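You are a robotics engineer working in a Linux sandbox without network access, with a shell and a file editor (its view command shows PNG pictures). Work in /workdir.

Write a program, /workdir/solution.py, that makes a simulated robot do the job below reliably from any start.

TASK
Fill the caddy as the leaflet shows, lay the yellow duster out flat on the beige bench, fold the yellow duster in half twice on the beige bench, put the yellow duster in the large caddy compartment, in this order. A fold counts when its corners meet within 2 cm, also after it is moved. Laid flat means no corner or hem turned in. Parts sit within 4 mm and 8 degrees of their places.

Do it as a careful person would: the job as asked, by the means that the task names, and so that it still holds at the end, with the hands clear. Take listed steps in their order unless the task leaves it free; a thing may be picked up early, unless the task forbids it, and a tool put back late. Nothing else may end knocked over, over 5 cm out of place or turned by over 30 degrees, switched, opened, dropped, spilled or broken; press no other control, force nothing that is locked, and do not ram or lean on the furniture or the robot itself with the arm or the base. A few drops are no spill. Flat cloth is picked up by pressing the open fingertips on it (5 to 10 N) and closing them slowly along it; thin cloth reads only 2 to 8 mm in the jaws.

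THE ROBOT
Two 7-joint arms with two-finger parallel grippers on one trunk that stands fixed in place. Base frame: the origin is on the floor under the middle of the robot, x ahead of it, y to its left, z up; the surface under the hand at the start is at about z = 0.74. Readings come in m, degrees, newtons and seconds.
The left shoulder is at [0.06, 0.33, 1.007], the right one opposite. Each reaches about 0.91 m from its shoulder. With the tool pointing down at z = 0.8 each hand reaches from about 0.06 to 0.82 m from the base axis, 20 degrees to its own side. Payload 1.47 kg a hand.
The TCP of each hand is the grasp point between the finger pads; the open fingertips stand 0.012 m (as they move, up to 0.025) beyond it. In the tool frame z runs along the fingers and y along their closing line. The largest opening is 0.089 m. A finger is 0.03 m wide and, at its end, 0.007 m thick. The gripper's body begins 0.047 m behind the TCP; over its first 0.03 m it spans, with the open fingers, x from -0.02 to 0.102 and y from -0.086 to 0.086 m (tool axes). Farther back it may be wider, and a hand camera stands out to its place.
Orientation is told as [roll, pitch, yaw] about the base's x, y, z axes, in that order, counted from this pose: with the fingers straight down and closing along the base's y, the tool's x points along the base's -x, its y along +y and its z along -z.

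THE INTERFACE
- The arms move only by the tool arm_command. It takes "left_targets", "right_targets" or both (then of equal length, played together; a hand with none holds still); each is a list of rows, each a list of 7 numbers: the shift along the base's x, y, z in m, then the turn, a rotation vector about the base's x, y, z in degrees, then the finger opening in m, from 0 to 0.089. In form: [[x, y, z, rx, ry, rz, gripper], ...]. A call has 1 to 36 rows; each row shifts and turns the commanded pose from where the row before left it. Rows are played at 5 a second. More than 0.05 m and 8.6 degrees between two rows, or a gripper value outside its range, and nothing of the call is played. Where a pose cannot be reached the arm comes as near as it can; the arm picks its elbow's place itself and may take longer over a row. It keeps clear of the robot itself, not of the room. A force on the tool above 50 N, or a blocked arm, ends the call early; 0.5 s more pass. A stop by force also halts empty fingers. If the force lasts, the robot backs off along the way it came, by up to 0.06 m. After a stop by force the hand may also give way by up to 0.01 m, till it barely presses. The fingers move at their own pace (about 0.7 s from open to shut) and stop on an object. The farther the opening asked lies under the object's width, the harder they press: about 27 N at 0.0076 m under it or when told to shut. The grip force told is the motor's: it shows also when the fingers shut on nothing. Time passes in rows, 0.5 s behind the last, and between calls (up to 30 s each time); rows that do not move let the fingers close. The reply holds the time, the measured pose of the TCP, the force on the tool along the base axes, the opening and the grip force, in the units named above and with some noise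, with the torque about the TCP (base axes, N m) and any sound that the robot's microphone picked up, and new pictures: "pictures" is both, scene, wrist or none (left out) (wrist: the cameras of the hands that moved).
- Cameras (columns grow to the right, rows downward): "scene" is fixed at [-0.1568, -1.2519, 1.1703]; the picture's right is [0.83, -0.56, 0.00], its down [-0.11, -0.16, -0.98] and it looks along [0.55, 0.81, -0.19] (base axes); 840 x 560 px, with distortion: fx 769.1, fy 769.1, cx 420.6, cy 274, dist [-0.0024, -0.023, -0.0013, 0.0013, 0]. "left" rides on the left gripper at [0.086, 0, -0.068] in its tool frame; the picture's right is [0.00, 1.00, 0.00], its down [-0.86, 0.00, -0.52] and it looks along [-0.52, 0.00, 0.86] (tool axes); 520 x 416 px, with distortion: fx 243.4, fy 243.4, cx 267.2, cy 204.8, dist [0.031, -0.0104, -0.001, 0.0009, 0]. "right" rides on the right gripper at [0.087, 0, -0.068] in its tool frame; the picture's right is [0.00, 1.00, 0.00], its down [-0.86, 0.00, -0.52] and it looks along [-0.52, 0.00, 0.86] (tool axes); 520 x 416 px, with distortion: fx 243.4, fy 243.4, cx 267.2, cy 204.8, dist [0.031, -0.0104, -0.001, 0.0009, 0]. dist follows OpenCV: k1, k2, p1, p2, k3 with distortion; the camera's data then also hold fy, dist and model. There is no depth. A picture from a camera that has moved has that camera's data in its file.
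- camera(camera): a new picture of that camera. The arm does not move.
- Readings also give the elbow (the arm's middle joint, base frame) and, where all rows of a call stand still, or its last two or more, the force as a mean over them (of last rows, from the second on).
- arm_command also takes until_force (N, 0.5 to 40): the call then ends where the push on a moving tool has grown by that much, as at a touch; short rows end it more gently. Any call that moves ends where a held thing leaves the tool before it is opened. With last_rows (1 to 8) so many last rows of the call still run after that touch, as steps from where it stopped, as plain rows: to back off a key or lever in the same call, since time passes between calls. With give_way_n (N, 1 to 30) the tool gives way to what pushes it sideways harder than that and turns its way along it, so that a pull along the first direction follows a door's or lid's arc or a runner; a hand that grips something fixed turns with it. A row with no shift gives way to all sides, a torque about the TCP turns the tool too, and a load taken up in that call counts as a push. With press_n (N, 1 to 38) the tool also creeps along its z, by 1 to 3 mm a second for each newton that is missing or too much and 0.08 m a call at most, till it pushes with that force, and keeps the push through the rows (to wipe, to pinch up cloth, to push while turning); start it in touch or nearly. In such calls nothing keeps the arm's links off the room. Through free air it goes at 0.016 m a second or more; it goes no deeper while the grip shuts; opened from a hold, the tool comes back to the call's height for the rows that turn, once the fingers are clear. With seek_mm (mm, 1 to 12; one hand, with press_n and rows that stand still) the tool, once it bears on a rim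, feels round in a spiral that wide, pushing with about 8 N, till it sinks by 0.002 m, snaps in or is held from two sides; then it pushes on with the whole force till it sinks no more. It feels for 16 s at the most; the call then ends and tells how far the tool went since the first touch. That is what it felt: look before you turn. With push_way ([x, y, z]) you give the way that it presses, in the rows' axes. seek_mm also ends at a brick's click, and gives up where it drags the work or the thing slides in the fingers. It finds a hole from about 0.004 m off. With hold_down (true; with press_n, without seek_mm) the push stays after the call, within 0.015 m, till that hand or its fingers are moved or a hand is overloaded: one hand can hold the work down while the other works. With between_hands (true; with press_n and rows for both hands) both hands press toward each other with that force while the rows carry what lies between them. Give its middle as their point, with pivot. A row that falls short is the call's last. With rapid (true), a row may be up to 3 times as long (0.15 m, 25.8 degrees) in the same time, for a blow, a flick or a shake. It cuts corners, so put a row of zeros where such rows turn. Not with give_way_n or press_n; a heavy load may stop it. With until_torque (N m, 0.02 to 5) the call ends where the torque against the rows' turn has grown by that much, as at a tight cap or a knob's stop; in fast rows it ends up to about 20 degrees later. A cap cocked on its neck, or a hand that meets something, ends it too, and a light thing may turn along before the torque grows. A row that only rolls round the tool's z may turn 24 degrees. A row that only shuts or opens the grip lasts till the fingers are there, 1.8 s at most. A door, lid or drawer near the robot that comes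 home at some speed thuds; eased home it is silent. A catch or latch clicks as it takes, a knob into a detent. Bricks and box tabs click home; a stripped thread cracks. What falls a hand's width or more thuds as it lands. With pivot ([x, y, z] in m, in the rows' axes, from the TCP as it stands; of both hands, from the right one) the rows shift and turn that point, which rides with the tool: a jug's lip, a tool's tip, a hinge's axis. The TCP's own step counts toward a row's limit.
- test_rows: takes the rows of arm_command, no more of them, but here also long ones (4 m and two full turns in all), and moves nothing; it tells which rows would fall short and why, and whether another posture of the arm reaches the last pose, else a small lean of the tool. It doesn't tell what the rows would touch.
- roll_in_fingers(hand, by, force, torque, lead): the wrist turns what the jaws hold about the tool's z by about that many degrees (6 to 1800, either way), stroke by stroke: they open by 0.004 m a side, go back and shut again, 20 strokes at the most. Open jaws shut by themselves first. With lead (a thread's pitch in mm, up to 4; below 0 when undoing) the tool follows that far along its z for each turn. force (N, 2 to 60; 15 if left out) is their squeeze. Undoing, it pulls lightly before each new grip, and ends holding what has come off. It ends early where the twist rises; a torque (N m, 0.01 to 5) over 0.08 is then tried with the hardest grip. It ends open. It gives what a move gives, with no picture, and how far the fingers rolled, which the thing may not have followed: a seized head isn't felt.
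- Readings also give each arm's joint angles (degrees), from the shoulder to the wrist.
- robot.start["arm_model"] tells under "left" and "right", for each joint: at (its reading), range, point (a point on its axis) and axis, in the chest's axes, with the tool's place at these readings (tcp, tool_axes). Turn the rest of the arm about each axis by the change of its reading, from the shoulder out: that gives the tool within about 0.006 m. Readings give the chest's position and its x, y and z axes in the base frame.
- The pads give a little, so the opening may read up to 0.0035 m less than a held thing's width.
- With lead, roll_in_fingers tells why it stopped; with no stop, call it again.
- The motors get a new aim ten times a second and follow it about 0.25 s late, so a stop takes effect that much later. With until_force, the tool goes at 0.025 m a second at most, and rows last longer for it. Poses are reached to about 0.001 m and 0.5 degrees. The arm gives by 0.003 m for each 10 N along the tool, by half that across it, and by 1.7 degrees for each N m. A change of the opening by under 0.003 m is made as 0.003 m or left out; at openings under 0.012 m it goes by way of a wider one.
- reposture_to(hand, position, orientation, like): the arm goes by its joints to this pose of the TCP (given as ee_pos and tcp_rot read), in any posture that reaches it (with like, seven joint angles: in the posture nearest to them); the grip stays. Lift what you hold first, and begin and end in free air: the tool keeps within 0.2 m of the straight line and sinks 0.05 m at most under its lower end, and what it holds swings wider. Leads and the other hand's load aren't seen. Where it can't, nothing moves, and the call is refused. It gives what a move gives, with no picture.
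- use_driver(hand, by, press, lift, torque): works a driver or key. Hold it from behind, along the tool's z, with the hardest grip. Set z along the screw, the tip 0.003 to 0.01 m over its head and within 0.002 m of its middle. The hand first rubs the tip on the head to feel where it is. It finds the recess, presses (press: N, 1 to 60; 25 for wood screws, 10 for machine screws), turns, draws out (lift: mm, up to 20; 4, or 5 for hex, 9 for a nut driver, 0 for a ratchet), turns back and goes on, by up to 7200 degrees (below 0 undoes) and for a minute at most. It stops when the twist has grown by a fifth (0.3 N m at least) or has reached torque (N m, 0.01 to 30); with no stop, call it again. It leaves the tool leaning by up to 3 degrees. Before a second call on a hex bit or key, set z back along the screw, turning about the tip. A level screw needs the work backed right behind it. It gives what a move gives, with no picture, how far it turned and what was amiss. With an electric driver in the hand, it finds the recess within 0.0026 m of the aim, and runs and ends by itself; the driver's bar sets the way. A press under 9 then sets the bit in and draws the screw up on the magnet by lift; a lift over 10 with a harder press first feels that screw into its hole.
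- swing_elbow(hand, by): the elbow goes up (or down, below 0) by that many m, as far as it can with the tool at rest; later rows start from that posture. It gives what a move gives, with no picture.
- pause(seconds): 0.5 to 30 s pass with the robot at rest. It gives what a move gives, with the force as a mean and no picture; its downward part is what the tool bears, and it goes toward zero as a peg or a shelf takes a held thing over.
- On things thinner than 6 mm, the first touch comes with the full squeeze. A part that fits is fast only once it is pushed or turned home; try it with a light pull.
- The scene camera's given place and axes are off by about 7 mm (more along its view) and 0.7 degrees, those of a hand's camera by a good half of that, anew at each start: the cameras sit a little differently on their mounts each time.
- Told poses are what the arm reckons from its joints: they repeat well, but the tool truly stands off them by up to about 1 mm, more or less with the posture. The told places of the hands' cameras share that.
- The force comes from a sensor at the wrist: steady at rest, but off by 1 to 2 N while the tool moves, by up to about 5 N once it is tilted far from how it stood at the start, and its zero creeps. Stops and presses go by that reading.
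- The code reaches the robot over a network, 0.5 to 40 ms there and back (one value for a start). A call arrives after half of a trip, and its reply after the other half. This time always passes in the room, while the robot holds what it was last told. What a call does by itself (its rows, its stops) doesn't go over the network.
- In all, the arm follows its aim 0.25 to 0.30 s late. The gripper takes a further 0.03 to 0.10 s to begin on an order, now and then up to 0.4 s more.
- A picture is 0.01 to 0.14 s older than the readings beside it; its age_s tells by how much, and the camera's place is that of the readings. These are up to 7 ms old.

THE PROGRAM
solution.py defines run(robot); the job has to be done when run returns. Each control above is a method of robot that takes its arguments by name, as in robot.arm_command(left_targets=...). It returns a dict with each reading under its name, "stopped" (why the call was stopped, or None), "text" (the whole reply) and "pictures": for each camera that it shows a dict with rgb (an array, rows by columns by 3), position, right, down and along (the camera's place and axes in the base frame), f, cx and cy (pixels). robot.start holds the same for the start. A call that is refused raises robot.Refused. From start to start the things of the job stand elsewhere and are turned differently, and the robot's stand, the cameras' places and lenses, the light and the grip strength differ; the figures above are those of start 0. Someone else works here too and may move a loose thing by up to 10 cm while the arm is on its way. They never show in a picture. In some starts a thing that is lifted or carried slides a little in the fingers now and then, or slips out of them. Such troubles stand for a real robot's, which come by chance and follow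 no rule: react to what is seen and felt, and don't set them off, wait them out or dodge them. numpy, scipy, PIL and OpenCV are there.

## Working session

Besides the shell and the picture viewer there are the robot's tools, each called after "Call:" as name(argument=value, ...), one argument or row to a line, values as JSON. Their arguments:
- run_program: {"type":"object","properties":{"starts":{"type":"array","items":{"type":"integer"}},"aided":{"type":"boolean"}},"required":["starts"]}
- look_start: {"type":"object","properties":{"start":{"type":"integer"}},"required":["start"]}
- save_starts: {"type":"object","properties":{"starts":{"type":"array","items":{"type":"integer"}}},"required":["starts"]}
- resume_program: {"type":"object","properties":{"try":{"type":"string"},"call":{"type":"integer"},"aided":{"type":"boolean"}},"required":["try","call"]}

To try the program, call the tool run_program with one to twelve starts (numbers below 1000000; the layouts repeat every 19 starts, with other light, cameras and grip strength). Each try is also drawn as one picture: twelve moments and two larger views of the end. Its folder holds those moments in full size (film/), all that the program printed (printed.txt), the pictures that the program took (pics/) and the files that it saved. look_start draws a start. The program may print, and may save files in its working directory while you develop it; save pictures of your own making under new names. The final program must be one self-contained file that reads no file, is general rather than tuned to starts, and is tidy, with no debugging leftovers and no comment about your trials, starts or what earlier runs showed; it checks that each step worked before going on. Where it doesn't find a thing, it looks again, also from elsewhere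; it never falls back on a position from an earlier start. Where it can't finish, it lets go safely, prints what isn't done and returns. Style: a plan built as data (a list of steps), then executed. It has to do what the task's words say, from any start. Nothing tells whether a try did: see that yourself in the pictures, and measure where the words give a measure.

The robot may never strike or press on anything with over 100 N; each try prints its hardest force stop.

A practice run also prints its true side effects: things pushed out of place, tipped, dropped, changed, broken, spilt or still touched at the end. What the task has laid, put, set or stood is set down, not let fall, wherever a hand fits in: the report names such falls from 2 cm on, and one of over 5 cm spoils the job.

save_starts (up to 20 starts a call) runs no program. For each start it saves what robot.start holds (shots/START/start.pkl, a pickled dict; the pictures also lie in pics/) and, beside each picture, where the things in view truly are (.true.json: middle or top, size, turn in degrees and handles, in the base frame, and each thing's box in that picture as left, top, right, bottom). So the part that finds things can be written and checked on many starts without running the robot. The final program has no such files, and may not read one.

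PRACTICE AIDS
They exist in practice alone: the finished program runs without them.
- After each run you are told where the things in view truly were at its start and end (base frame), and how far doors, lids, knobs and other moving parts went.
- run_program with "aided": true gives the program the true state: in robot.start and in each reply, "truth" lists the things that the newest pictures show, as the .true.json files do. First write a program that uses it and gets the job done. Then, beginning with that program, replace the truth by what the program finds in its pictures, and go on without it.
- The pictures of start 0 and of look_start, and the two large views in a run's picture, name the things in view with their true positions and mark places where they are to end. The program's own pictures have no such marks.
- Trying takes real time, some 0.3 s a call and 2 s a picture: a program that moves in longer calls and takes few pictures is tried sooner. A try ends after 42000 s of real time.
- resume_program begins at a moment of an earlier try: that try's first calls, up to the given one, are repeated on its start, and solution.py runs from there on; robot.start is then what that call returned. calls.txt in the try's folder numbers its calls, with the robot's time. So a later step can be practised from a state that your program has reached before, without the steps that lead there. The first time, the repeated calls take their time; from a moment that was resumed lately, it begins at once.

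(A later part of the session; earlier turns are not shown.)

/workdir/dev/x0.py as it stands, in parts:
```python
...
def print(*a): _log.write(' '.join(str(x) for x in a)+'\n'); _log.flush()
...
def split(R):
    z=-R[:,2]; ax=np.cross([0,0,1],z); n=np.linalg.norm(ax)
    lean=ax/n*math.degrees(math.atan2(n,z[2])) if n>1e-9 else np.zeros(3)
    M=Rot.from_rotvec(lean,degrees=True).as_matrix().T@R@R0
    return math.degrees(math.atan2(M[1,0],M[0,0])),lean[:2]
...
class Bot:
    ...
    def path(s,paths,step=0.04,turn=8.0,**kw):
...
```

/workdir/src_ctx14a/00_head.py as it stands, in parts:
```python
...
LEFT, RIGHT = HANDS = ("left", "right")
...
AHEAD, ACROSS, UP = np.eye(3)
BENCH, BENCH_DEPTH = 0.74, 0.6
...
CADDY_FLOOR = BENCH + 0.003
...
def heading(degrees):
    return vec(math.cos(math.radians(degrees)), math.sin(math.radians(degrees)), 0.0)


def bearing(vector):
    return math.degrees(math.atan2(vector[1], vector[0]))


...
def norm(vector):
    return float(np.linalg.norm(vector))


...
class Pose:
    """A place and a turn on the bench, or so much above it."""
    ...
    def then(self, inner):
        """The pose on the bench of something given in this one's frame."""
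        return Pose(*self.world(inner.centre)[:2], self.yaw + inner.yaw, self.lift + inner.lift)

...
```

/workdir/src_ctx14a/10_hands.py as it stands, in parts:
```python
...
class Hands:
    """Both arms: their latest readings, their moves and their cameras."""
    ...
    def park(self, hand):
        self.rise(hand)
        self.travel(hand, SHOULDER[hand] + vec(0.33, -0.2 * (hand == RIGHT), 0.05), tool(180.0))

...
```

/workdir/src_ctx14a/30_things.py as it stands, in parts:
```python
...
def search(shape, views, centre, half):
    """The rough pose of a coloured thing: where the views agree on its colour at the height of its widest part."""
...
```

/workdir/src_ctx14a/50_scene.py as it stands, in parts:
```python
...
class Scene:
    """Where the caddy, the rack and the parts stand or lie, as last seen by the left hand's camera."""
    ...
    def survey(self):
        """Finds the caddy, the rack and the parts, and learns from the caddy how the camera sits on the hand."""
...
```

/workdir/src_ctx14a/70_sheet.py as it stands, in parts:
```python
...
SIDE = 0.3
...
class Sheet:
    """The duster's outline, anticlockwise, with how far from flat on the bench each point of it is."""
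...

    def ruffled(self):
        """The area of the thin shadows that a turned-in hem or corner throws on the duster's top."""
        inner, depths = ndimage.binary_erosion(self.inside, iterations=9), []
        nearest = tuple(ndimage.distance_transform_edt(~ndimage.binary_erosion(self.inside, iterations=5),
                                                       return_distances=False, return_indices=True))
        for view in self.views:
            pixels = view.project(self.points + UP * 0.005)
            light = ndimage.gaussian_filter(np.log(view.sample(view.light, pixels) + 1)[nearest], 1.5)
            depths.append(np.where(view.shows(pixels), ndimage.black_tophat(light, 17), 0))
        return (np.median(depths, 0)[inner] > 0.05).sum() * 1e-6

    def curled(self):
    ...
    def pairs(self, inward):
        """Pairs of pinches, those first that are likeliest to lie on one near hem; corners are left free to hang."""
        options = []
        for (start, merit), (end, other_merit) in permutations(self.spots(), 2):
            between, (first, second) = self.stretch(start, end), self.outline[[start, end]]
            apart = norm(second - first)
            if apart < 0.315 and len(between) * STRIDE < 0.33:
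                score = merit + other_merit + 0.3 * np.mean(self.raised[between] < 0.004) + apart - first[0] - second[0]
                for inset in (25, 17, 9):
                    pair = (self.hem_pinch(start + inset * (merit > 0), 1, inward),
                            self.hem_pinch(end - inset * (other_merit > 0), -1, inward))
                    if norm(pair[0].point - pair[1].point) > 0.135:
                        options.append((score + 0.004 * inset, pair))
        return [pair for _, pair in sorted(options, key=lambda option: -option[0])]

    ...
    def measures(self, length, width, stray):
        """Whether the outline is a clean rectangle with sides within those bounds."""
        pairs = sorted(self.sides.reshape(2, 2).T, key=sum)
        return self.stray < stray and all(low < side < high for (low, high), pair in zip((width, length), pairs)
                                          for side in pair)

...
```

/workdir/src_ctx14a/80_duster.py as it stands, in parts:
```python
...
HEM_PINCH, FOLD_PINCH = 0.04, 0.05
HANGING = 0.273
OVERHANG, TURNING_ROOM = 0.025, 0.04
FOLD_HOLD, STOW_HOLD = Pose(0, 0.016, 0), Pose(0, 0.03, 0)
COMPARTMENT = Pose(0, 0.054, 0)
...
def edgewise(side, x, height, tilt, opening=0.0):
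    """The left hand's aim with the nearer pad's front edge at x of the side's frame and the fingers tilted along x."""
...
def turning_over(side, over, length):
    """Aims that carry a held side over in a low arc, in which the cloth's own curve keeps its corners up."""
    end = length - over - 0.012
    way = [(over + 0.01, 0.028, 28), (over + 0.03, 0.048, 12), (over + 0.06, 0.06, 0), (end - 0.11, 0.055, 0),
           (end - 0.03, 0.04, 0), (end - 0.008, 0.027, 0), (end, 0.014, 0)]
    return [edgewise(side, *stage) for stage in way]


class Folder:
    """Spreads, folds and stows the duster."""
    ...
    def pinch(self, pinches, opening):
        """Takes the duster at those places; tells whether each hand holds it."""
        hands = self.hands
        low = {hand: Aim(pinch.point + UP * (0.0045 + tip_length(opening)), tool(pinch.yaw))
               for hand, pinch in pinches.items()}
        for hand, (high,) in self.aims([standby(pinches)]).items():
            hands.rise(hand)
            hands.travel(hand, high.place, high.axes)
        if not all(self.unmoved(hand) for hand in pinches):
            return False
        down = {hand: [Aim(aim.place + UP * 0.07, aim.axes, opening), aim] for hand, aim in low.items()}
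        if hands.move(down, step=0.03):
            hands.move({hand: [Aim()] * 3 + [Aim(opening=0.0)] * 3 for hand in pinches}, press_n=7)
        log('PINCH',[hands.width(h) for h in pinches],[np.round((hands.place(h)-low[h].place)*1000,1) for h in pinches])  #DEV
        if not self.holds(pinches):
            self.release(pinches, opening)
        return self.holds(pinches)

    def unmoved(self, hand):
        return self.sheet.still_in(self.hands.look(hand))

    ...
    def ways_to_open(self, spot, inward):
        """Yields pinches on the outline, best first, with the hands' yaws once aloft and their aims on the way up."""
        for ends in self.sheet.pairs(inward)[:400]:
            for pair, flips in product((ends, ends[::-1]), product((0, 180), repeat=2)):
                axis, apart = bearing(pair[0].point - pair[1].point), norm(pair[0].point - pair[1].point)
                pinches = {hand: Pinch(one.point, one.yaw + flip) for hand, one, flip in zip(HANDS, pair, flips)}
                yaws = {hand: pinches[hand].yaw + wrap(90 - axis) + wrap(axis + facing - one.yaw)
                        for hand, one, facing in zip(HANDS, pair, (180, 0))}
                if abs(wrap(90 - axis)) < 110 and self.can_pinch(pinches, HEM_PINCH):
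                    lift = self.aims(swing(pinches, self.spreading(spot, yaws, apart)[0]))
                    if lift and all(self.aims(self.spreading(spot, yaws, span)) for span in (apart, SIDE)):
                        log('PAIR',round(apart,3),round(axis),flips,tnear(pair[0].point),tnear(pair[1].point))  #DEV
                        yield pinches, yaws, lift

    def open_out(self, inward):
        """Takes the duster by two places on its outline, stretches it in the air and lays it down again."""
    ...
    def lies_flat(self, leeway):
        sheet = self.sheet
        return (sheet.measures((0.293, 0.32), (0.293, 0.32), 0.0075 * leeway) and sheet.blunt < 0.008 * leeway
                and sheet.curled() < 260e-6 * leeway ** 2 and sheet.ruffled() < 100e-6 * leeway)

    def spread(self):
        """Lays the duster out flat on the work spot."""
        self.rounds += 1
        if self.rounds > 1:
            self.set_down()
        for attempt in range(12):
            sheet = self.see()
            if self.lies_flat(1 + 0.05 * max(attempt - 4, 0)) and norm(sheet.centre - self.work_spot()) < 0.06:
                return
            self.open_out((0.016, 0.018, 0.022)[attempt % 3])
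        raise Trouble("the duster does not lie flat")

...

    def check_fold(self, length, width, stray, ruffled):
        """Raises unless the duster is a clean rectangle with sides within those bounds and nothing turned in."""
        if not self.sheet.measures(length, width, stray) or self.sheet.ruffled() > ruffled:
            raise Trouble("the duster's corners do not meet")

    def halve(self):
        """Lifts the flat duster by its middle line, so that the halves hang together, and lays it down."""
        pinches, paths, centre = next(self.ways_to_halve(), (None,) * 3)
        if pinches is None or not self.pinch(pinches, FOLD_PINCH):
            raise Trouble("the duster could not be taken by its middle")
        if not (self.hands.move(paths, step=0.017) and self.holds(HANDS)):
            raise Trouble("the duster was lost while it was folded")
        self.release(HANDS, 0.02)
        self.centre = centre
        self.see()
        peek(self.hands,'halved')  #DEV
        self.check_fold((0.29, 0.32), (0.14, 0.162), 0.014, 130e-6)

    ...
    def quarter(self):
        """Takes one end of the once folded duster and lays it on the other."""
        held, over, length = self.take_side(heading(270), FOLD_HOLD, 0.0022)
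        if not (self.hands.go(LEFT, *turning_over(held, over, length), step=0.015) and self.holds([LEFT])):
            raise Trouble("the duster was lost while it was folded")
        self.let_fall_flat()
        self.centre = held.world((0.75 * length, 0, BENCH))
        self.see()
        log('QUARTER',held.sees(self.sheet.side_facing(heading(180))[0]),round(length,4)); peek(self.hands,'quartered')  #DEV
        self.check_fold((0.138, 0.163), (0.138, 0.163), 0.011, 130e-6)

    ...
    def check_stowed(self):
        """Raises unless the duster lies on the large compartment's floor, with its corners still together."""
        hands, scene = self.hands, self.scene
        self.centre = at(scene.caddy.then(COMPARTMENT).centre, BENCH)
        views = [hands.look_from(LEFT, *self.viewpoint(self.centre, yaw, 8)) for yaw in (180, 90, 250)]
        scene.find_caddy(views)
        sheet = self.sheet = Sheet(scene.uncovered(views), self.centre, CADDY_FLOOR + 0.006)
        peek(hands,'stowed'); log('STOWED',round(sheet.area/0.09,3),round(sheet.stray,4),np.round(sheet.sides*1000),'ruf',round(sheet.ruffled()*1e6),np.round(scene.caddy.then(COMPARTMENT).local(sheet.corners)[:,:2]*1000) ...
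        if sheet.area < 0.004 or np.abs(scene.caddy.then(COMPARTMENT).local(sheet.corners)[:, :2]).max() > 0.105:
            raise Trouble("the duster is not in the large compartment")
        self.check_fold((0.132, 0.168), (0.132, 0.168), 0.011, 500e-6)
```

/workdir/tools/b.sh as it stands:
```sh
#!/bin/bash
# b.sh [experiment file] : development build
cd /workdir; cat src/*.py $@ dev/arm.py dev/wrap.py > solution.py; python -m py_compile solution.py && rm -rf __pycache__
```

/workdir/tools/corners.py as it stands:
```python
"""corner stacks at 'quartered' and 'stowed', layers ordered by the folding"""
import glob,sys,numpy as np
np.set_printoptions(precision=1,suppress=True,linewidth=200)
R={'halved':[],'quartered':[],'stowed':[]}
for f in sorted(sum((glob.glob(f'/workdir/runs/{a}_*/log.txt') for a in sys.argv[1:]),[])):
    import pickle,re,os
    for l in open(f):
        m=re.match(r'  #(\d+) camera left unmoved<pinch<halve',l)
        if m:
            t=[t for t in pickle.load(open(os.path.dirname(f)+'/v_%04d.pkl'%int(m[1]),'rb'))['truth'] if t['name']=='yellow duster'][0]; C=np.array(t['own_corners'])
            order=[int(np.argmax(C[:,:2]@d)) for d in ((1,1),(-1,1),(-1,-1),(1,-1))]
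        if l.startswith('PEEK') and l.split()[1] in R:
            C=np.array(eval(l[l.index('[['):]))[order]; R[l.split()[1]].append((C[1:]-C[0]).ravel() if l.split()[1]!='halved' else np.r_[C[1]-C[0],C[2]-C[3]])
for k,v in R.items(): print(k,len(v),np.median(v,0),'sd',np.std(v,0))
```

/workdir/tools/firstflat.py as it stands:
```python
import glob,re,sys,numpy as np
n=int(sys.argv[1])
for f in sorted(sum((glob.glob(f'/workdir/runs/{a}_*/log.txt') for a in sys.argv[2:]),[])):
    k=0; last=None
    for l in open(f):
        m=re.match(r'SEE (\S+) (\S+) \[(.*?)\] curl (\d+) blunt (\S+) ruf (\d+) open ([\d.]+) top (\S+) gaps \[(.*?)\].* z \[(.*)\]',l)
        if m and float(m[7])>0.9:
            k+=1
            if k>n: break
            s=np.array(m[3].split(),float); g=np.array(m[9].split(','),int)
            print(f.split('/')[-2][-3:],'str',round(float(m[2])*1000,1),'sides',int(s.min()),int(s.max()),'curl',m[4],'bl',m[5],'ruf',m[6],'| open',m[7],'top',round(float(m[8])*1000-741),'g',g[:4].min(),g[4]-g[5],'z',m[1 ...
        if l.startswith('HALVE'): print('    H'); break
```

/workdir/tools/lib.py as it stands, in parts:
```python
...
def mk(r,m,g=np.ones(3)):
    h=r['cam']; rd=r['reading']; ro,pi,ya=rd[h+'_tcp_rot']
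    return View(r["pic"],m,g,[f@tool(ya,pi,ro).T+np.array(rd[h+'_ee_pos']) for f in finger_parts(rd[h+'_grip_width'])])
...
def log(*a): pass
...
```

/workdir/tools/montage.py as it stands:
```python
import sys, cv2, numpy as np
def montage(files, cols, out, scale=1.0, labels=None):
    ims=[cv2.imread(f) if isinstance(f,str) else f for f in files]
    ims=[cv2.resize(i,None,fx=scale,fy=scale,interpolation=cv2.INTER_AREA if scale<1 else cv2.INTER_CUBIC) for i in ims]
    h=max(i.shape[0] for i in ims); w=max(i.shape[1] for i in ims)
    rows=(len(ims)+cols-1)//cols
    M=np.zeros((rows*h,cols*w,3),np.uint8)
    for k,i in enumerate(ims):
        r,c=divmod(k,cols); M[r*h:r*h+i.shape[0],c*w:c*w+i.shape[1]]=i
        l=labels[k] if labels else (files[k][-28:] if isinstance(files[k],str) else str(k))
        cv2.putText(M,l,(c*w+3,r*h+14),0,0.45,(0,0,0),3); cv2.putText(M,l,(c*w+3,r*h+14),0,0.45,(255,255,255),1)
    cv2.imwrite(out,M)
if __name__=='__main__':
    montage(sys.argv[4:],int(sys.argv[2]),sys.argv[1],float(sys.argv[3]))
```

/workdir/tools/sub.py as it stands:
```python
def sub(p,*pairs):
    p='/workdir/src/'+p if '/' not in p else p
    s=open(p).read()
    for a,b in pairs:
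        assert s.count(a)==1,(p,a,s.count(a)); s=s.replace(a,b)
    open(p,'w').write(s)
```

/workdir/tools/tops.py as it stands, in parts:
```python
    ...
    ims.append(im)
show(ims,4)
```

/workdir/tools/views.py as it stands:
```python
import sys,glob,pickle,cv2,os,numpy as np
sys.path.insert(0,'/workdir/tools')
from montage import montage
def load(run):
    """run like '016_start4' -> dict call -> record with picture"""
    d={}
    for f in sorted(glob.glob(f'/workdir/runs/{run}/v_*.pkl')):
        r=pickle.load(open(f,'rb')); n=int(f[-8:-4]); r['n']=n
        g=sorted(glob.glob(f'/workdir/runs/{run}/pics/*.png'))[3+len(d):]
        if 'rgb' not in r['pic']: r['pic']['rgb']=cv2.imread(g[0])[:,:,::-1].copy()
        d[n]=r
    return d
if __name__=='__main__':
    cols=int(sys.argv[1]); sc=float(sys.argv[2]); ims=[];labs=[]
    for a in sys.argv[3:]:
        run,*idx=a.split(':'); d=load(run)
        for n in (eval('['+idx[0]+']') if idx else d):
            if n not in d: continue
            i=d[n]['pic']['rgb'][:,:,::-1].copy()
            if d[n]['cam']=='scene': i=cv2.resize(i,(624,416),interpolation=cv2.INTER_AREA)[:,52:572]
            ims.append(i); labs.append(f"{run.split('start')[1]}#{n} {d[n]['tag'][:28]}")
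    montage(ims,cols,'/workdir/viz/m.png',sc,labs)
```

```bash
cd /workdir && cat > /tmp/e4.py <<'EOF'
import sys; sys.path.insert(0,'tools')
from sub import sub
sub('70_sheet.py',
('''    def ruffled(self):
        """The area of the thin shadows that a turned-in hem or corner throws on the duster's top."""
''','''    def ruffled(self, way=AHEAD, reach=1.0):
        """The area of thin shadows, as a turned-in hem or corner throws, within reach of the corner that way."""
'''),
('''        return (np.median(depths, 0)[inner] > 0.05).sum() * 1e-6
''','''        shadows = self.points[inner & (np.median(depths, 0) > 0.05)]
        return (np.linalg.norm(shadows - self.corners[np.argmax(self.corners @ way)], axis=1) < reach).sum() * 1e-6
'''))
EOF
python /tmp/e4.py; cat > tools/ruf.py <<'EOF'
from lib import *
import re,os
for f in sorted(sum((glob.glob(f'/workdir/runs/{a}_*/log.txt') for a in sys.argv[1:]),[])):
    L=open(f).read().split('\n'); d=os.path.dirname(f)
    mount=np.array(eval(re.search(r'\[.*?\]',next(l for l in L if l.startswith('MOUNT')))[0])); cams=[]
    for l in L:
        m=re.match(r'  #(\d+) camera left look_from<(see|check_stowed)',l)
        if m: cams.append(int(m[1]))
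        m=re.search(r'ruf (\d+)',l)
        if m and l.startswith('SEE'): ruf=int(m[1])
        m=re.match(r'PEEK (halved|quartered|stowed|laid) .* gaps \[(.*?)\]',l)
        if m:
            g=sorted(map(int,m[2].split(','))); g=g[1] if m[1]=='halved' else g[-1]
            if m[1]!='stowed' and ruf<30 and g<20: continue
            R=[pickle.load(open(d+'/v_%04d.pkl'%n,'rb')) for n in cams[-(3 if m[1]=='stowed' else 4):]]
            t=[t for t in R[0]['truth'] if t['name']=='yellow duster'][0]
            sh=Sheet([mk(r,mount) for r in R],np.array(t['centre']),CADDY_FLOOR+0.006 if m[1]=='stowed' else BENCH+0.001)
            ways={'halved':(135,225),'quartered':(45,),'stowed':(135,),'laid':(bearing(np.median(t['own_corners'],0)-sh.centre),)}[m[1]]
            print(d[-3:],m[1],'g',g,'stray',round(sh.stray*1000),'side',round(sh.sides.max()*1000),[max(round(sh.ruffled(heading(w),r)*1e6) for w in ways) for r in (0.05,0.07,0.09,1)])
EOF
cd tools; python ruf.py 082 084
```

```text
300 laid g 18 stray 5 side 156 [0, 0, 0, 71]
301 laid g 187 stray 16 side 166 [94, 365, 680, 2810]
301 halved g 58 stray 11 side 314 [0, 0, 0, 170]
301 halved g 57 stray 7 side 306 [0, 0, 0, 1062]
302 laid g 20 stray 6 side 164 [0, 0, 0, 0]
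303 laid g 105 stray 5 side 155 [0, 0, 0, 0]
304 laid g 55 stray 14 side 160 [0, 0, 0, 1]
304 quartered g 100 stray 3 side 154 [0, 671, 1424, 1833]
305 laid g 173 stray 17 side 165 [0, 86, 348, 2282]
305 halved g 7 stray 12 side 309 [0, 0, 0, 125]
306 laid g 40 stray 9 side 167 [0, 0, 0, 0]
310 laid g 26 stray 15 side 164 [0, 0, 0, 22]
400 stowed g 12 stray 8 side 158 [0, 0, 0, 50]
401 stowed g 10 stray 8 side 153 [0, 79, 418, 1077]
401 stowed g 12 stray 3 side 153 [0, 0, 0, 60]
402 stowed g 18 stray 7 side 155 [0, 0, 0, 67]
403 stowed g 10 stray 8 side 155 [0, 0, 0, 0]
404 stowed g 12 stray 6 side 156 [0, 0, 0, 459]
405 stowed g 7 stray 4 side 154 [0, 0, 0, 0]
406 halved g 11 stray 12 side 310 [0, 0, 0, 89]
406 stowed g 11 stray 4 side 154 [0, 0, 0, 88]
407 stowed g 10 stray 4 side 152 [0, 0, 0, 0]
408 halved g 10 stray 10 side 307 [0, 0, 0, 424]
408 stowed g 8 stray 3 side 153 [0, 0, 0, 20]
409 stowed g 13 stray 7 side 156 [0, 0, 0, 38]
```

```bash
cd /workdir && grep -E "^PEEK halved" runs/082_start301/log.txt | cut -c1-200; a=$(grep -B14 "^PEEK halved" runs/082_start301/log.txt | grep "camera left" | awk '{print substr($1,2)}' | sed -n '5p;6p;9p;10p' | tr '\n' ','); b=$(grep -B14 "^PEEK laid.*10[0-9]" runs/082_start303/log.txt | grep "camera left" | awk '{print substr($1,2)}' | sed -n '1p;2p' | tr '\n' ','); python tools/views.py 3 0.9 082_start301:$a 082_start303:$b
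```

```text
PEEK halved open 0.51 top 0.748 gaps [304, 7, 300, 4, 303, 301] [[-1, 152, 0], [2, -152, 0], [1, -150, 7], [-2, 150, 2]]
PEEK halved open 0.52 top 0.764 gaps [10, 302, 58, 269, 311, 261] [[-11, 146, 0], [-14, 137, 3], [-6, -164, 0], [31, -120, 0]]
PEEK halved open 0.51 top 0.772 gaps [57, 280, 36, 303, 302, 288] [[-24, 155, 0], [30, 136, 0], [16, -144, 0], [-20, -148, 0]]
```

View /workdir/viz/m.png

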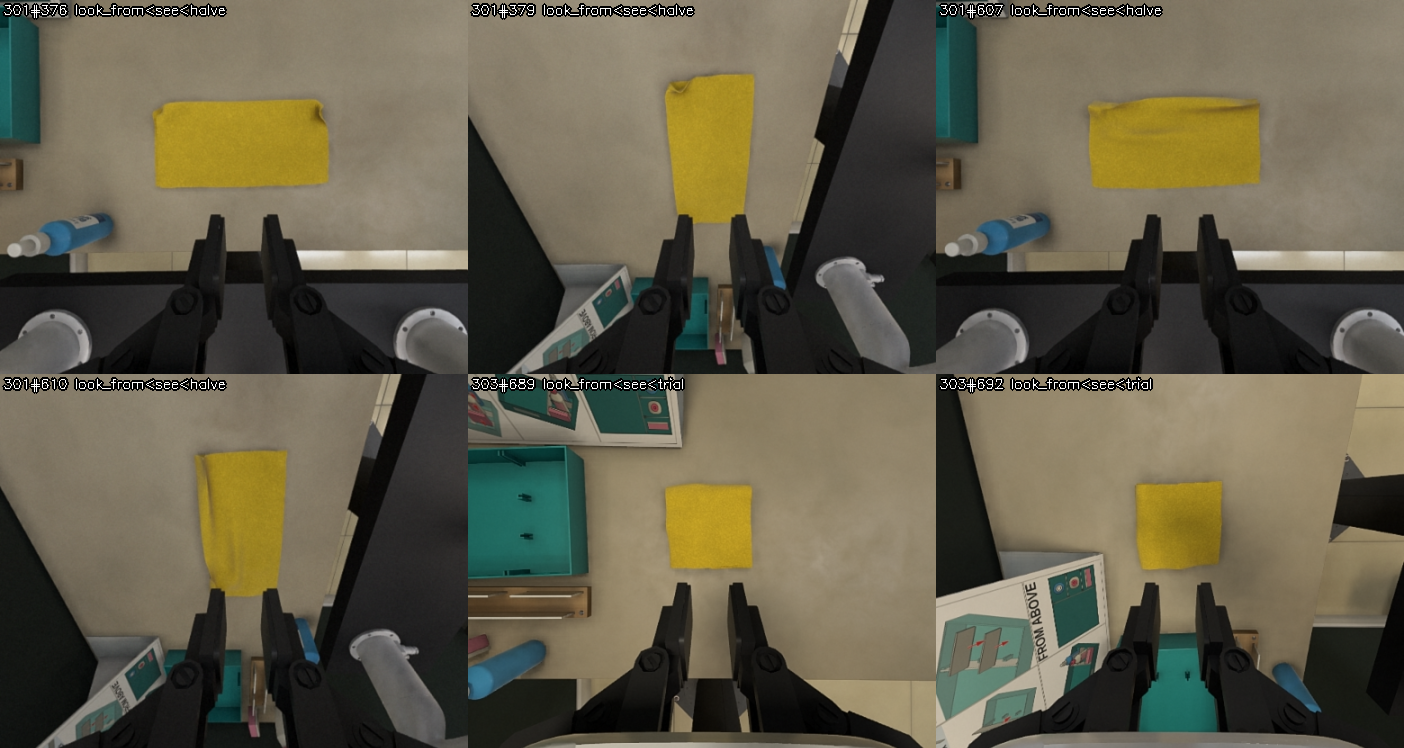

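```bash
cd /workdir/tools && sed -i 's/^show(ims,4)/show(ims,4,0.8)/' tops.py && python tops.py 084_start408 4 12
```

```text
(no output)
```

View /workdir/viz/m.png

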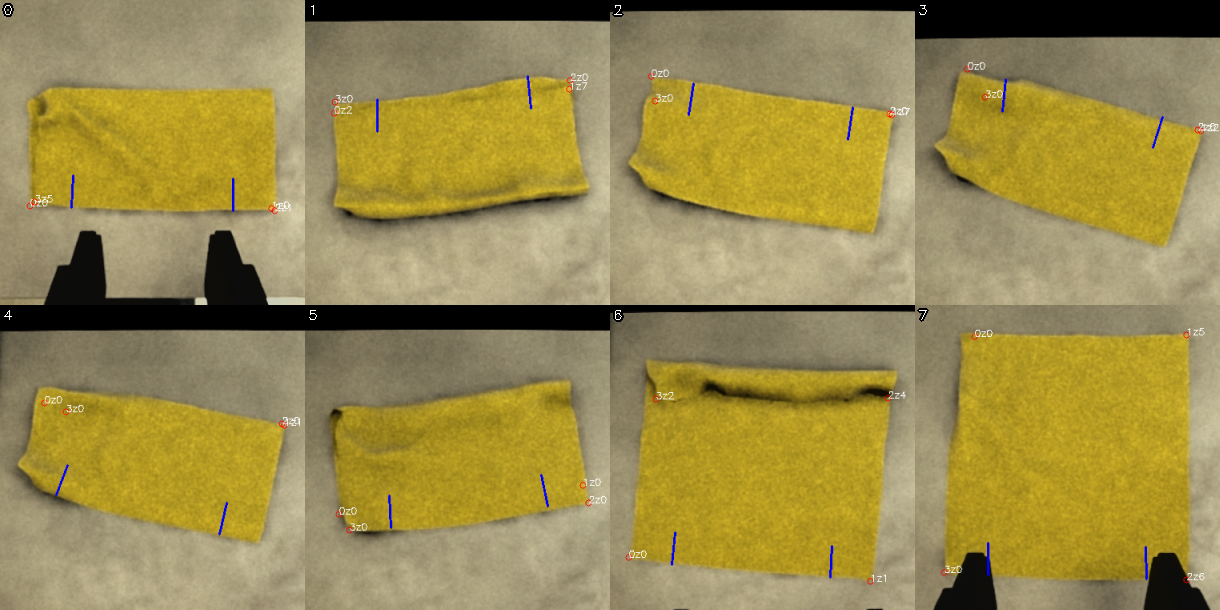

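```bash
cd /workdir && cat > /tmp/e5.py <<'EOF'
import sys; sys.path.insert(0,'tools')
from sub import sub
sub('70_sheet.py',
('''                score = merit + other_merit + 0.3 * np.mean(self.raised[between] < 0.004) + apart - first[0] - second[0]
''','''                score = merit + other_merit + 0.3 * np.mean(self.raised[between] < 0.004) + apart - first[0] - second[0]
                score += 0.7 * (apart > 0.285 and min(merit, other_merit) > 0.1)
'''))
sub('80_duster.py',
('        if not all(self.unmoved(hand) for hand in pinches):\n','        if not self.unmoved(LEFT if LEFT in pinches else RIGHT):\n'),
('''    def check_fold(self, length, width, stray, ruffled):
        """Raises unless the duster is a clean rectangle with sides within those bounds and nothing turned in."""
        if not self.sheet.measures(length, width, stray) or self.sheet.ruffled() > ruffled:
''','''    def check_fold(self, length, stray, *headings):
        """Raises unless the duster is a clean rectangle that long, smooth at its loose corners, which lie that way."""
        if (not self.sheet.measures(length, HALF_SIDE, stray)
                or any(self.sheet.ruffled(heading(angle), 0.07) > 200e-6 for angle in headings)):
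'''),
('self.check_fold((0.29, 0.32), (0.14, 0.162), 0.014, 130e-6)','self.check_fold(FULL_SIDE, 0.014, 135, 225)'),
('self.check_fold((0.138, 0.163), (0.138, 0.163), 0.011, 130e-6)','self.check_fold(HALF_SIDE, 0.011, 45)'),
('self.check_fold((0.132, 0.168), (0.132, 0.168), 0.011, 500e-6)','self.check_fold(HALF_SIDE, 0.012, 135)'),
('sheet.measures((0.293, 0.32), (0.293, 0.32), 0.0075','sheet.measures(FULL_SIDE, FULL_SIDE, 0.0075'),
('HANGING = 0.273\n','HANGING = 0.273\nFULL_SIDE, HALF_SIDE = (0.292, 0.32), (0.132, 0.164)\n'),
('''        for attempt in range(12):''','''        for attempt in range(24):'''),
('1 + 0.05 * max(attempt - 4, 0)','np.clip(0.8 + 0.05 * attempt, 1, 1.5)'),
('''            self.open_out((0.016, 0.018, 0.022)[attempt % 3])
''','''            doubled = sheet.area < 0.7 * SIDE ** 2 and attempt % 2 == 0 and (attempt > 0 or self.rounds > 1)
            self.open_out(0.034 if doubled else (0.016, 0.018, 0.02)[attempt % 3])
'''),
("log('PAIR',round(apart,3)","log('PAIR',inward,round(apart,3)"),
('''    end = length - over - 0.012
''','''    end = length - over - 0.01
'''),
('''    return [edgewise(side, *stage) for stage in way]


class''','''    return [edgewise(side.then(Pose(0, 0, 0.6)), *stage) for stage in way]


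class'''),
)
EOF
python /tmp/e5.py; cat > dev/h.py <<'EOF'

def run(robot):
    H=Hands(robot); S=Scene(H); F=Folder(H,S); H.park(RIGHT); S.survey()
    n=int(abs(robot.start['left_ee_pos'][0])*1e4)
    for k in range(4):
        try:
            log('STEP lay'); F.spread(); log('STEP x')
            if robot.clock>800: break
            F.halve()
            if (n+k)%2: F.quarter()
        except Trouble as t: print(t)
EOF
tools/b.sh dev/h.py; cat > tools/spr.py <<'EOF'
import glob,re,sys
for f in sorted(sum((glob.glob(f'/workdir/runs/{a}_*/log.txt') for a in sys.argv[1:]),[])):
    out=[]; lay=False
    for l in open(f):
        w=l.split()
        if l.startswith('STEP'): lay='lay' in l; out+=['\n   ']*lay
        m=re.match(r'SEE .* open ([\d.]+) .* z \[(.*)\]',l)
        if m and lay: out.append(str(round(float(m[1])*100))+(f"z{max(map(int,m[2].split(',')))}" if float(m[1])>0.95 else ''))
        if l.startswith('PAIR'): out.append('-'+'D'*(float(w[1])>0.03)+'T'*(abs(int(w[3])-90)>50)+'-')
        if l.startswith('FETCH'): out.append('-F-')
        if l.startswith('SETDOWN') and w[1]!='None' and out[-1]!='-F-': out.append('s-')
        if 'left the tool' in l: out.append('SLIP')
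        m=re.match(r'PEEK (halved|quartered|stowed) .* gaps \[(.*?)\]',l)
        if m: g=sorted(map(int,m[2].split(','))); out.append(' '+m[1][0].upper()+str(g[1] if m[1]=='halved' else g[-1]))
        if l.startswith('PRINT'): out.append(' {'+l[6:60].strip()+'}')
    print(f.split('/')[-2][9:],''.join(out)[4:])
EOF
```

```text
(no output)
```

Call:
run_program(
  starts=[404,410,411,412,413,414,417,418],
  aided=true,
)

```text
start 404: the program ran to its end; ended at 1495 s after 748 calls; force stops 0; side effects: none; picture: runs/085_start404/film.png
truly, at the start (base frame, m): caddy middle [0.709, 0.44, 0.765], turned -89.0 degrees; long divider middle [0.544, 0.41, 0.765], turned -90.0 degrees; short divider middle [0.579, 0.476, 0.765], turned -90.0 degrees; short divider middle [0.579, 0.344, 0.765], turned -90.0 degrees; glass spray bottle middle [0.477, 0.217, 0.816], turned 55.0 degrees; cream cleaner bottle middle [0.463, 0.535, 0.811], turned -171.0 degrees; pink sponge middle [0.485, 0.324, 0.77], turned -73.0 degrees; yellow duster middle [0.657, -0.019, 0.756], its own corners [[0.739, 0.042, 0.741], [0.768, -0.059, 0.741], [0.52, -0.045, 0.741], [0.643, 0.101, 0.741]], 40% lying open; beige bench top [0.73, -0.28, 0.74], turned -90.0 degrees; large caddy compartment top [0.708, 0.494, 0.743], turned -89.0 degrees
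truly, at the end (base frame, m): caddy middle [0.709, 0.44, 0.765], turned -89.0 degrees; long divider middle [0.544, 0.41, 0.765], turned -90.0 degrees; short divider middle [0.579, 0.476, 0.765], turned -90.0 degrees; short divider middle [0.579, 0.344, 0.765], turned -90.0 degrees; glass spray bottle middle [0.477, 0.217, 0.816], turned 55.0 degrees; cream cleaner bottle middle [0.463, 0.535, 0.811], turned -171.0 degrees; pink sponge middle [0.485, 0.324, 0.77], turned -73.0 degrees; yellow duster middle [0.665, -0.023, 0.742], its own corners [[0.483, 0.093, 0.741], [0.549, -0.201, 0.749], [0.848, -0.138, 0.741], [0.784, 0.152, 0.741]], 100% lying open; beige bench top [0.73, -0.28, 0.74], turned -90.0 degrees; large caddy compartment top [0.708, 0.494, 0.743], turned -89.0 degrees

start 410: the program ran to its end; ended at 884 s after 418 calls; force stops 0; side effects: none; picture: runs/085_start410/film.png
truly, at the start (base frame, m): caddy middle [0.62, 0.41, 0.765], turned -90.0 degrees; long divider middle [0.444, 0.41, 0.765], turned -90.0 degrees; short divider middle [0.479, 0.476, 0.765], turned -90.0 degrees; short divider middle [0.479, 0.344, 0.765], turned -90.0 degrees; glass spray bottle middle [0.387, 0.31, 0.816], turned -43.0 degrees; cream cleaner bottle middle [0.448, 0.591, 0.811], turned 69.0 degrees; pink sponge middle [0.396, 0.421, 0.77], turned -100.0 degrees; yellow duster middle [0.525, -0.057, 0.757], its own corners [[0.58, 0.012, 0.742], [0.641, -0.052, 0.743], [0.409, -0.121, 0.741], [0.492, 0.028, 0.752]], 37% lying open; beige bench top [0.63, -0.28, 0.74], turned -90.0 degrees; large caddy compartment top [0.62, 0.464, 0.743], turned -90.0 degrees
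truly, at the end (base frame, m): caddy middle [0.62, 0.41, 0.765], turned -90.0 degrees; long divider middle [0.444, 0.41, 0.765], turned -90.0 degrees; short divider middle [0.479, 0.476, 0.765], turned -90.0 degrees; short divider middle [0.479, 0.344, 0.765], turned -90.0 degrees; glass spray bottle middle [0.387, 0.31, 0.816], turned -43.0 degrees; cream cleaner bottle middle [0.448, 0.591, 0.811], turned 69.0 degrees; pink sponge middle [0.396, 0.421, 0.77], turned -100.0 degrees; yellow duster middle [0.529, -0.023, 0.741], its own corners [[0.375, -0.173, 0.741], [0.683, -0.173, 0.743], [0.681, 0.13, 0.751], [0.376, 0.129, 0.741]], 100% lying open; beige bench top [0.63, -0.28, 0.74], turned -90.0 degrees; large caddy compartment top [0.62, 0.464, 0.743], turned -90.0 degrees

start 411: the program ran to its end; ended at 1368 s after 648 calls; force stops 0; side effects: none; picture: runs/085_start411/film.png
truly, at the start (base frame, m): caddy middle [0.67, 0.36, 0.765], turned -90.0 degrees; long divider middle [0.494, 0.36, 0.765], turned -90.0 degrees; short divider middle [0.529, 0.426, 0.765], turned -90.0 degrees; short divider middle [0.529, 0.294, 0.765], turned -90.0 degrees; glass spray bottle middle [0.592, 0.572, 0.816], turned -27.0 degrees; cream cleaner bottle middle [0.42, 0.539, 0.811], turned -168.0 degrees; pink sponge middle [0.424, 0.184, 0.77], turned -71.0 degrees; yellow duster middle [0.63, -0.079, 0.755], its own corners [[0.724, -0.023, 0.741], [0.755, -0.11, 0.741], [0.509, -0.161, 0.741], [0.584, 0.029, 0.741]], 39% lying open; beige bench top [0.68, -0.33, 0.74], turned -90.0 degrees; large caddy compartment top [0.67, 0.414, 0.743], turned -90.0 degrees
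truly, at the end (base frame, m): caddy middle [0.67, 0.36, 0.765], turned -90.0 degrees; long divider middle [0.494, 0.36, 0.765], turned -90.0 degrees; short divider middle [0.529, 0.426, 0.765], turned -90.0 degrees; short divider middle [0.529, 0.294, 0.765], turned -90.0 degrees; glass spray bottle middle [0.592, 0.572, 0.816], turned -27.0 degrees; pink sponge middle [0.424, 0.184, 0.77], turned -71.0 degrees; yellow duster middle [0.578, -0.06, 0.741], its own corners [[0.426, -0.213, 0.741], [0.424, 0.084, 0.741], [0.728, 0.092, 0.741], [0.732, -0.212, 0.744]], 100% lying open; beige bench top [0.68, -0.33, 0.74], turned -90.0 degrees; large caddy compartment top [0.67, 0.414, 0.743], turned -90.0 degrees

start 412: the program ran to its end; ended at 920 s after 447 calls; force stops 0; side effects: none; picture: runs/085_start412/film.png
truly, at the start (base frame, m): caddy middle [0.57, 0.46, 0.765], turned -90.0 degrees; long divider middle [0.394, 0.46, 0.765], turned -90.0 degrees; short divider middle [0.429, 0.526, 0.765], turned -90.0 degrees; short divider middle [0.429, 0.394, 0.765], turned -90.0 degrees; glass spray bottle middle [0.332, 0.345, 0.816], turned 164.0 degrees; cream cleaner bottle middle [0.338, 0.617, 0.811], turned -140.0 degrees; pink sponge middle [0.333, 0.425, 0.77], turned 161.0 degrees; yellow duster middle [0.463, 0.045, 0.755], its own corners [[0.538, 0.106, 0.746], [0.581, 0.006, 0.741], [0.338, 0.015, 0.741], [0.434, 0.155, 0.741]], 39% lying open; beige bench top [0.58, -0.23, 0.74], turned -90.0 degrees; large caddy compartment top [0.57, 0.514, 0.743], turned -90.0 degrees; leaflet middle [0.79, 0.448, 0.873], turned -90.0 degrees
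truly, at the end (base frame, m): caddy middle [0.57, 0.46, 0.765], turned -90.0 degrees; long divider middle [0.394, 0.46, 0.765], turned -90.0 degrees; short divider middle [0.429, 0.394, 0.765], turned -90.0 degrees; glass spray bottle middle [0.332, 0.345, 0.816], turned 164.0 degrees; pink sponge middle [0.333, 0.425, 0.77], turned 161.0 degrees; yellow duster middle [0.527, 0.008, 0.741], its own corners [[0.691, 0.145, 0.741], [0.663, -0.154, 0.75], [0.365, -0.13, 0.741], [0.389, 0.167, 0.741]], 99% lying open; beige bench top [0.58, -0.23, 0.74], turned -90.0 degrees

start 413: the program ran to its end; ended at 813 s after 399 calls; force stops 0; side effects: none; picture: runs/085_start413/film.png
truly, at the start (base frame, m): caddy middle [0.52, 0.46, 0.765], turned -90.0 degrees; long divider middle [0.344, 0.46, 0.765], turned -90.0 degrees; short divider middle [0.379, 0.526, 0.765], turned -90.0 degrees; short divider middle [0.379, 0.394, 0.765], turned -90.0 degrees; glass spray bottle middle [0.273, 0.223, 0.816], turned -165.0 degrees; cream cleaner bottle middle [0.338, 0.665, 0.811], turned -159.0 degrees; pink sponge middle [0.282, 0.423, 0.77], turned 104.0 degrees; yellow duster middle [0.482, 0.011, 0.755], its own corners [[0.55, 0.06, 0.743], [0.588, -0.023, 0.741], [0.362, -0.095, 0.744], [0.442, 0.159, 0.741]], 44% lying open; beige bench top [0.53, -0.23, 0.74], turned -90.0 degrees; large caddy compartment top [0.52, 0.514, 0.743], turned -90.0 degrees; leaflet middle [0.734, 0.46, 0.873], turned -90.0 degrees
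truly, at the end (base frame, m): caddy middle [0.52, 0.46, 0.765], turned -90.0 degrees; glass spray bottle middle [0.273, 0.223, 0.816], turned -165.0 degrees; cream cleaner bottle middle [0.338, 0.665, 0.811], turned -159.0 degrees; pink sponge middle [0.282, 0.423, 0.77], turned 104.0 degrees; yellow duster middle [0.509, -0.062, 0.741], its own corners [[0.356, 0.088, 0.741], [0.661, 0.089, 0.742], [0.661, -0.214, 0.744], [0.356, -0.212, 0.741]], 99% lying open; beige bench top [0.53, -0.23, 0.74], turned -90.0 degrees; large caddy compartment top [0.52, 0.514, 0.743], turned -90.0 degrees

start 414: the program ran to its end; ended at 895 s after 440 calls; force stops 0; side effects: none; picture: runs/085_start414/film.png
truly, at the start (base frame, m): caddy middle [0.62, 0.41, 0.765], turned -90.0 degrees; long divider middle [0.444, 0.41, 0.765], turned -90.0 degrees; short divider middle [0.479, 0.476, 0.765], turned -90.0 degrees; short divider middle [0.479, 0.344, 0.765], turned -90.0 degrees; glass spray bottle middle [0.393, 0.277, 0.816], turned 11.0 degrees; cream cleaner bottle middle [0.452, 0.6, 0.811], turned 1.0 degrees; pink sponge middle [0.375, 0.453, 0.77], turned 114.0 degrees; yellow duster middle [0.498, -0.036, 0.755], its own corners [[0.552, 0.029, 0.745], [0.612, -0.047, 0.741], [0.406, -0.166, 0.741], [0.433, 0.078, 0.741]], 38% lying open; beige bench top [0.63, -0.28, 0.74], turned -90.0 degrees; large caddy compartment top [0.62, 0.464, 0.743], turned -90.0 degrees; leaflet middle [0.841, 0.43, 0.873], turned -90.0 degrees
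truly, at the end (base frame, m): caddy middle [0.62, 0.41, 0.765], turned -90.0 degrees; long divider middle [0.444, 0.41, 0.765], turned -90.0 degrees; short divider middle [0.479, 0.476, 0.765], turned -90.0 degrees; short divider middle [0.479, 0.344, 0.765], turned -90.0 degrees; glass spray bottle middle [0.393, 0.277, 0.816], turned 11.0 degrees; cream cleaner bottle middle [0.452, 0.6, 0.811], turned 1.0 degrees; pink sponge middle [0.375, 0.453, 0.77], turned 114.0 degrees; yellow duster middle [0.527, -0.022, 0.741], its own corners [[0.677, -0.173, 0.741], [0.681, 0.127, 0.749], [0.376, 0.131, 0.747], [0.373, -0.172, 0.741]], 100% lying open; beige bench top [0.63, -0.28, 0.74], turned -90.0 degrees; large caddy compartment top [0.62, 0.464, 0.743], turned -90.0 degrees

start 417: the program ran to its end; ended at 865 s after 412 calls; force stops 0; side effects: none; picture: runs/085_start417/film.png
truly, at the start (base frame, m): caddy middle [0.66, 0.4, 0.765], turned -88.0 degrees; long divider middle [0.494, 0.36, 0.765], turned -90.0 degrees; short divider middle [0.529, 0.426, 0.765], turned -90.0 degrees; short divider middle [0.529, 0.294, 0.765], turned -90.0 degrees; glass spray bottle middle [0.42, 0.34, 0.816], turned -147.0 degrees; cream cleaner bottle middle [0.502, 0.583, 0.811], turned 12.0 degrees; pink sponge middle [0.426, 0.461, 0.77], turned 109.0 degrees; yellow duster middle [0.647, -0.094, 0.753], its own corners [[0.719, -0.029, 0.741], [0.767, -0.117, 0.741], [0.55, -0.074, 0.741], [0.622, 0.025, 0.743]], 37% lying open; beige bench top [0.68, -0.33, 0.74], turned -90.0 degrees; large caddy compartment top [0.658, 0.454, 0.743], turned -88.0 degrees
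truly, at the end (base frame, m): caddy middle [0.66, 0.4, 0.765], turned -88.0 degrees; long divider middle [0.494, 0.36, 0.765], turned -90.0 degrees; short divider middle [0.529, 0.426, 0.765], turned -90.0 degrees; short divider middle [0.529, 0.294, 0.765], turned -90.0 degrees; glass spray bottle middle [0.42, 0.34, 0.816], turned -147.0 degrees; cream cleaner bottle middle [0.502, 0.583, 0.811], turned 12.0 degrees; pink sponge middle [0.426, 0.461, 0.77], turned 109.0 degrees; yellow duster middle [0.579, -0.061, 0.741], its own corners [[0.732, -0.21, 0.746], [0.426, -0.212, 0.741], [0.427, 0.088, 0.747], [0.728, 0.088, 0.754]], 100% lying open; beige bench top [0.68, -0.33, 0.74], turned -90.0 degrees; large caddy compartment top [0.658, 0.454, 0.743], turned -88.0 degrees

start 418: the program ran to its end; ended at 8 s after 3 calls; force stops 0; side effects: none; picture: runs/085_start418/film.png
truly, at the start (base frame, m): caddy middle [0.663, 0.256, 0.765], turned -90.0 degrees; long divider middle [0.494, 0.26, 0.765], turned -90.0 degrees; short divider middle [0.529, 0.326, 0.765], turned -90.0 degrees; short divider middle [0.529, 0.194, 0.765], turned -90.0 degrees; glass spray bottle middle [0.418, 0.305, 0.816], turned 104.0 degrees; cream cleaner bottle middle [0.545, 0.462, 0.811], turned -123.0 degrees; pink sponge middle [0.414, 0.115, 0.77], turned 27.0 degrees; yellow duster middle [0.604, -0.171, 0.756], its own corners [[0.657, -0.09, 0.742], [0.719, -0.166, 0.741], [0.494, -0.203, 0.741], [0.604, -0.07, 0.745]], 33% lying open; beige bench top [0.68, -0.43, 0.74], turned -90.0 degrees; large caddy compartment top [0.663, 0.31, 0.743], turned -90.0 degrees
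truly, at the end (base frame, m): caddy middle [0.663, 0.256, 0.765], turned -90.0 degrees; long divider middle [0.494, 0.26, 0.765], turned -90.0 degrees; short divider middle [0.529, 0.326, 0.765], turned -90.0 degrees; short divider middle [0.529, 0.194, 0.765], turned -90.0 degrees; glass spray bottle middle [0.418, 0.305, 0.816], turned 104.0 degrees; cream cleaner bottle middle [0.545, 0.462, 0.811], turned -123.0 degrees; pink sponge middle [0.414, 0.115, 0.77], turned 27.0 degrees; yellow duster middle [0.604, -0.171, 0.756], its own corners [[0.657, -0.09, 0.742], [0.719, -0.166, 0.741], [0.494, -0.203, 0.741], [0.604, -0.07, 0.745]], 33% lying open; beige bench top [0.68, -0.43, 0.74], turned -90.0 degrees; large caddy compartment top [0.663, 0.31, 0.743], turned -90.0 degrees
CRASH Lost('something is in the way of the left hand')
```

```bash
cd /workdir; python tools/spr.py 085; python tools/corners.py 085 2>/dev/null
```

```text
404 40--77--85-T-84--99z11--100z12 H5 Q18
   27-F-20-F-23-DT-36-F-37-F-37-F-37-F-37-F-37-F-37-F-37-F-37-F-37-F-38-F-38-F-38-F-36-D-60-T-98z11--97z8--100z8
410 37--99z9--100z11-T-100z14--100z17--100z12--100z16--96z25--100z14 H4
   52-D-83--100z15--100z9--100z19--100z10
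411 39--99z31--100z1 H5
   52-D-88--100z0 H5 Q7
   28-D-26--31-F-28-T-45-D-45--99z20-T-97z14--100z24--94--100z24--94--100z24--99z6--100z25--100z3
412 39--99z7 H8
   52-D-52--50-D-61--95--97z18--99z13 H4 Q7
   26-DT-26--41-DT-62--99z9
413 44--99z5 H11
   51-D-60--100z4 H6 Q5
   26-F-25--61-DT-77--97z3--95--99z3
414 38--43--94--99z0 H4 Q10
   27-DT-SLIPs-24--64-D-53--50-D-86--99z9 H7
   52-D-89--100z8
417 37--62--SLIPs-28-DT-89--99z13 H6 Q16
   28-F-21--49-D-54--99z23-T-98z12--99z25--100z13
418 ASH Lost('something is in the way of the left hand')}
halved 11 [-3.  0.  2. -2.  2.  2.] sd [0.7 4.7 1.3 1.9 2.4 2.4]
quartered 6 [-2.   2.   1.   2.5  4.5  2.  -3.   3.5  5. ] sd [2.8 0.9 0.5 4.2 1.6 0.5 4.1 1.4 5.1]
stowed 0 nan sd nan
```

```bash
cd /workdir && head -4 runs/085_start418/log.txt | cut -c1-420; python tools/firstflat.py 8 085 | head -24; cd tools; python tops.py 085_start404 8 16
```

```text
  #1 3s/2 travel<park r:[ 0.39  -0.5301 1.0567] [ -0.2  0.1 179.8] F[0.2 0.3 0.4] T[-0.05 0.03 0. ] w0.0889 j[-30, -18, -1, 120, 0, 78, -31]
  #2 6s/3 travel<look_from<survey l:[0.3053 0.0233 1.0059] [ 0.1  0.1 -45. ] F[ 0.3 -0.1 -0.1] T[0.01 0.05 0. ] w0.0889 j[93, -20, -37, 127, -13, 71, -162]
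  #3 8s/5 travel<look_from<survey l:[0.2937 0.0554 1.0653] [-11.7  1.6 14.9] F[-0.2 0.2 0. ] T[-0.03 -0.04 0. ] w0.0889 j[76, -35, -23, 132, -8, 70, -108] the left forearm leant on something, up to 28 N stops so far: 1 stopped (left hand): the arm was blocked (forearm on something outside); the commanded pose is now the measured one
Traceback (most recent call last):
404 str 7.0 sides 299 304 curl 107 bl 8.0 ruf 11 | open 0.99 top 12 g 292 9 z 0/0/11/9
404 str 3.8 sides 303 306 curl 96 bl 5.1 ruf 16 | open 1.0 top 12 g 300 6 z 0/12/0/0
    H
410 str 10.1 sides 299 305 curl 95 bl 12.8 ruf 0 | open 0.99 top 9 g 281 27 z 9/1/8/0
410 str 9.3 sides 301 305 curl 99 bl 11.1 ruf 0 | open 1.0 top 11 g 292 18 z 0/0/0/11
410 str 3.8 sides 304 304 curl 300 bl 4.4 ruf 0 | open 1.0 top 14 g 298 7 z 0/4/14/0
410 str 6.3 sides 302 306 curl 340 bl 8.4 ruf 0 | open 1.0 top 17 g 296 17 z 0/0/0/17
410 str 3.5 sides 303 305 curl 288 bl 4.3 ruf 0 | open 1.0 top 12 g 301 5 z 0/5/12/0
410 str 4.9 sides 303 307 curl 318 bl 6.6 ruf 0 | open 1.0 top 16 g 299 13 z 0/0/0/16
410 str 10.0 sides 288 308 curl 560 bl 6.2 ruf 646 | open 0.96 top 25 g 283 -4 z 0/7/25/0
410 str 4.5 sides 304 307 curl 275 bl 5.8 ruf 0 | open 1.0 top 14 g 300 9 z 0/0/0/14
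    H
411 str 12.0 sides 296 306 curl 738 bl 14.5 ruf 0 | open 0.99 top 31 g 286 23 z 0/0/0/31
411 str 2.6 sides 303 306 curl 7 bl 3.1 ruf 0 | open 1.0 top 5 g 302 4 z 0/1/0/0
    H
412 str 4.2 sides 296 307 curl 188 bl 5.6 ruf 0 | open 0.99 top 11 g 292 10 z 1/0/0/7
    H
413 str 6.3 sides 294 304 curl 131 bl 7.3 ruf 0 | open 0.99 top 9 g 283 9 z 0/5/0/2
    H
414 str 14.0 sides 268 308 curl 336 bl 7.7 ruf 1447 | open 0.94 top 21 g 263 20 z 0/2/0/16
414 str 3.0 sides 302 306 curl 0 bl 4.0 ruf 0 | open 0.99 top 5 g 303 0 z 0/0/0/0
    H
417 str 4.7 sides 302 307 curl 164 bl 6.0 ruf 0 | open 0.99 top 13 g 296 12 z 0/0/0/13
    H
```

View /workdir/viz/m.png

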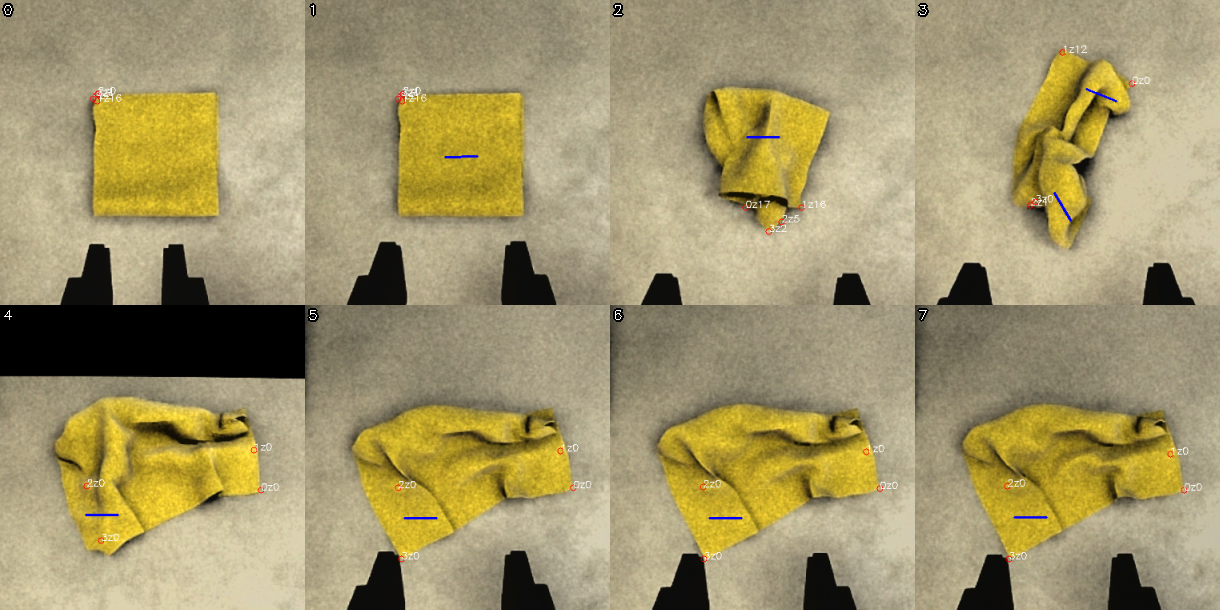

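Call:
save_starts(
  starts=[418],
)

```text
shots/418: start.pkl, pics/000_scene.true.json, pics/000_right.true.json, pics/000_left.true.json
```

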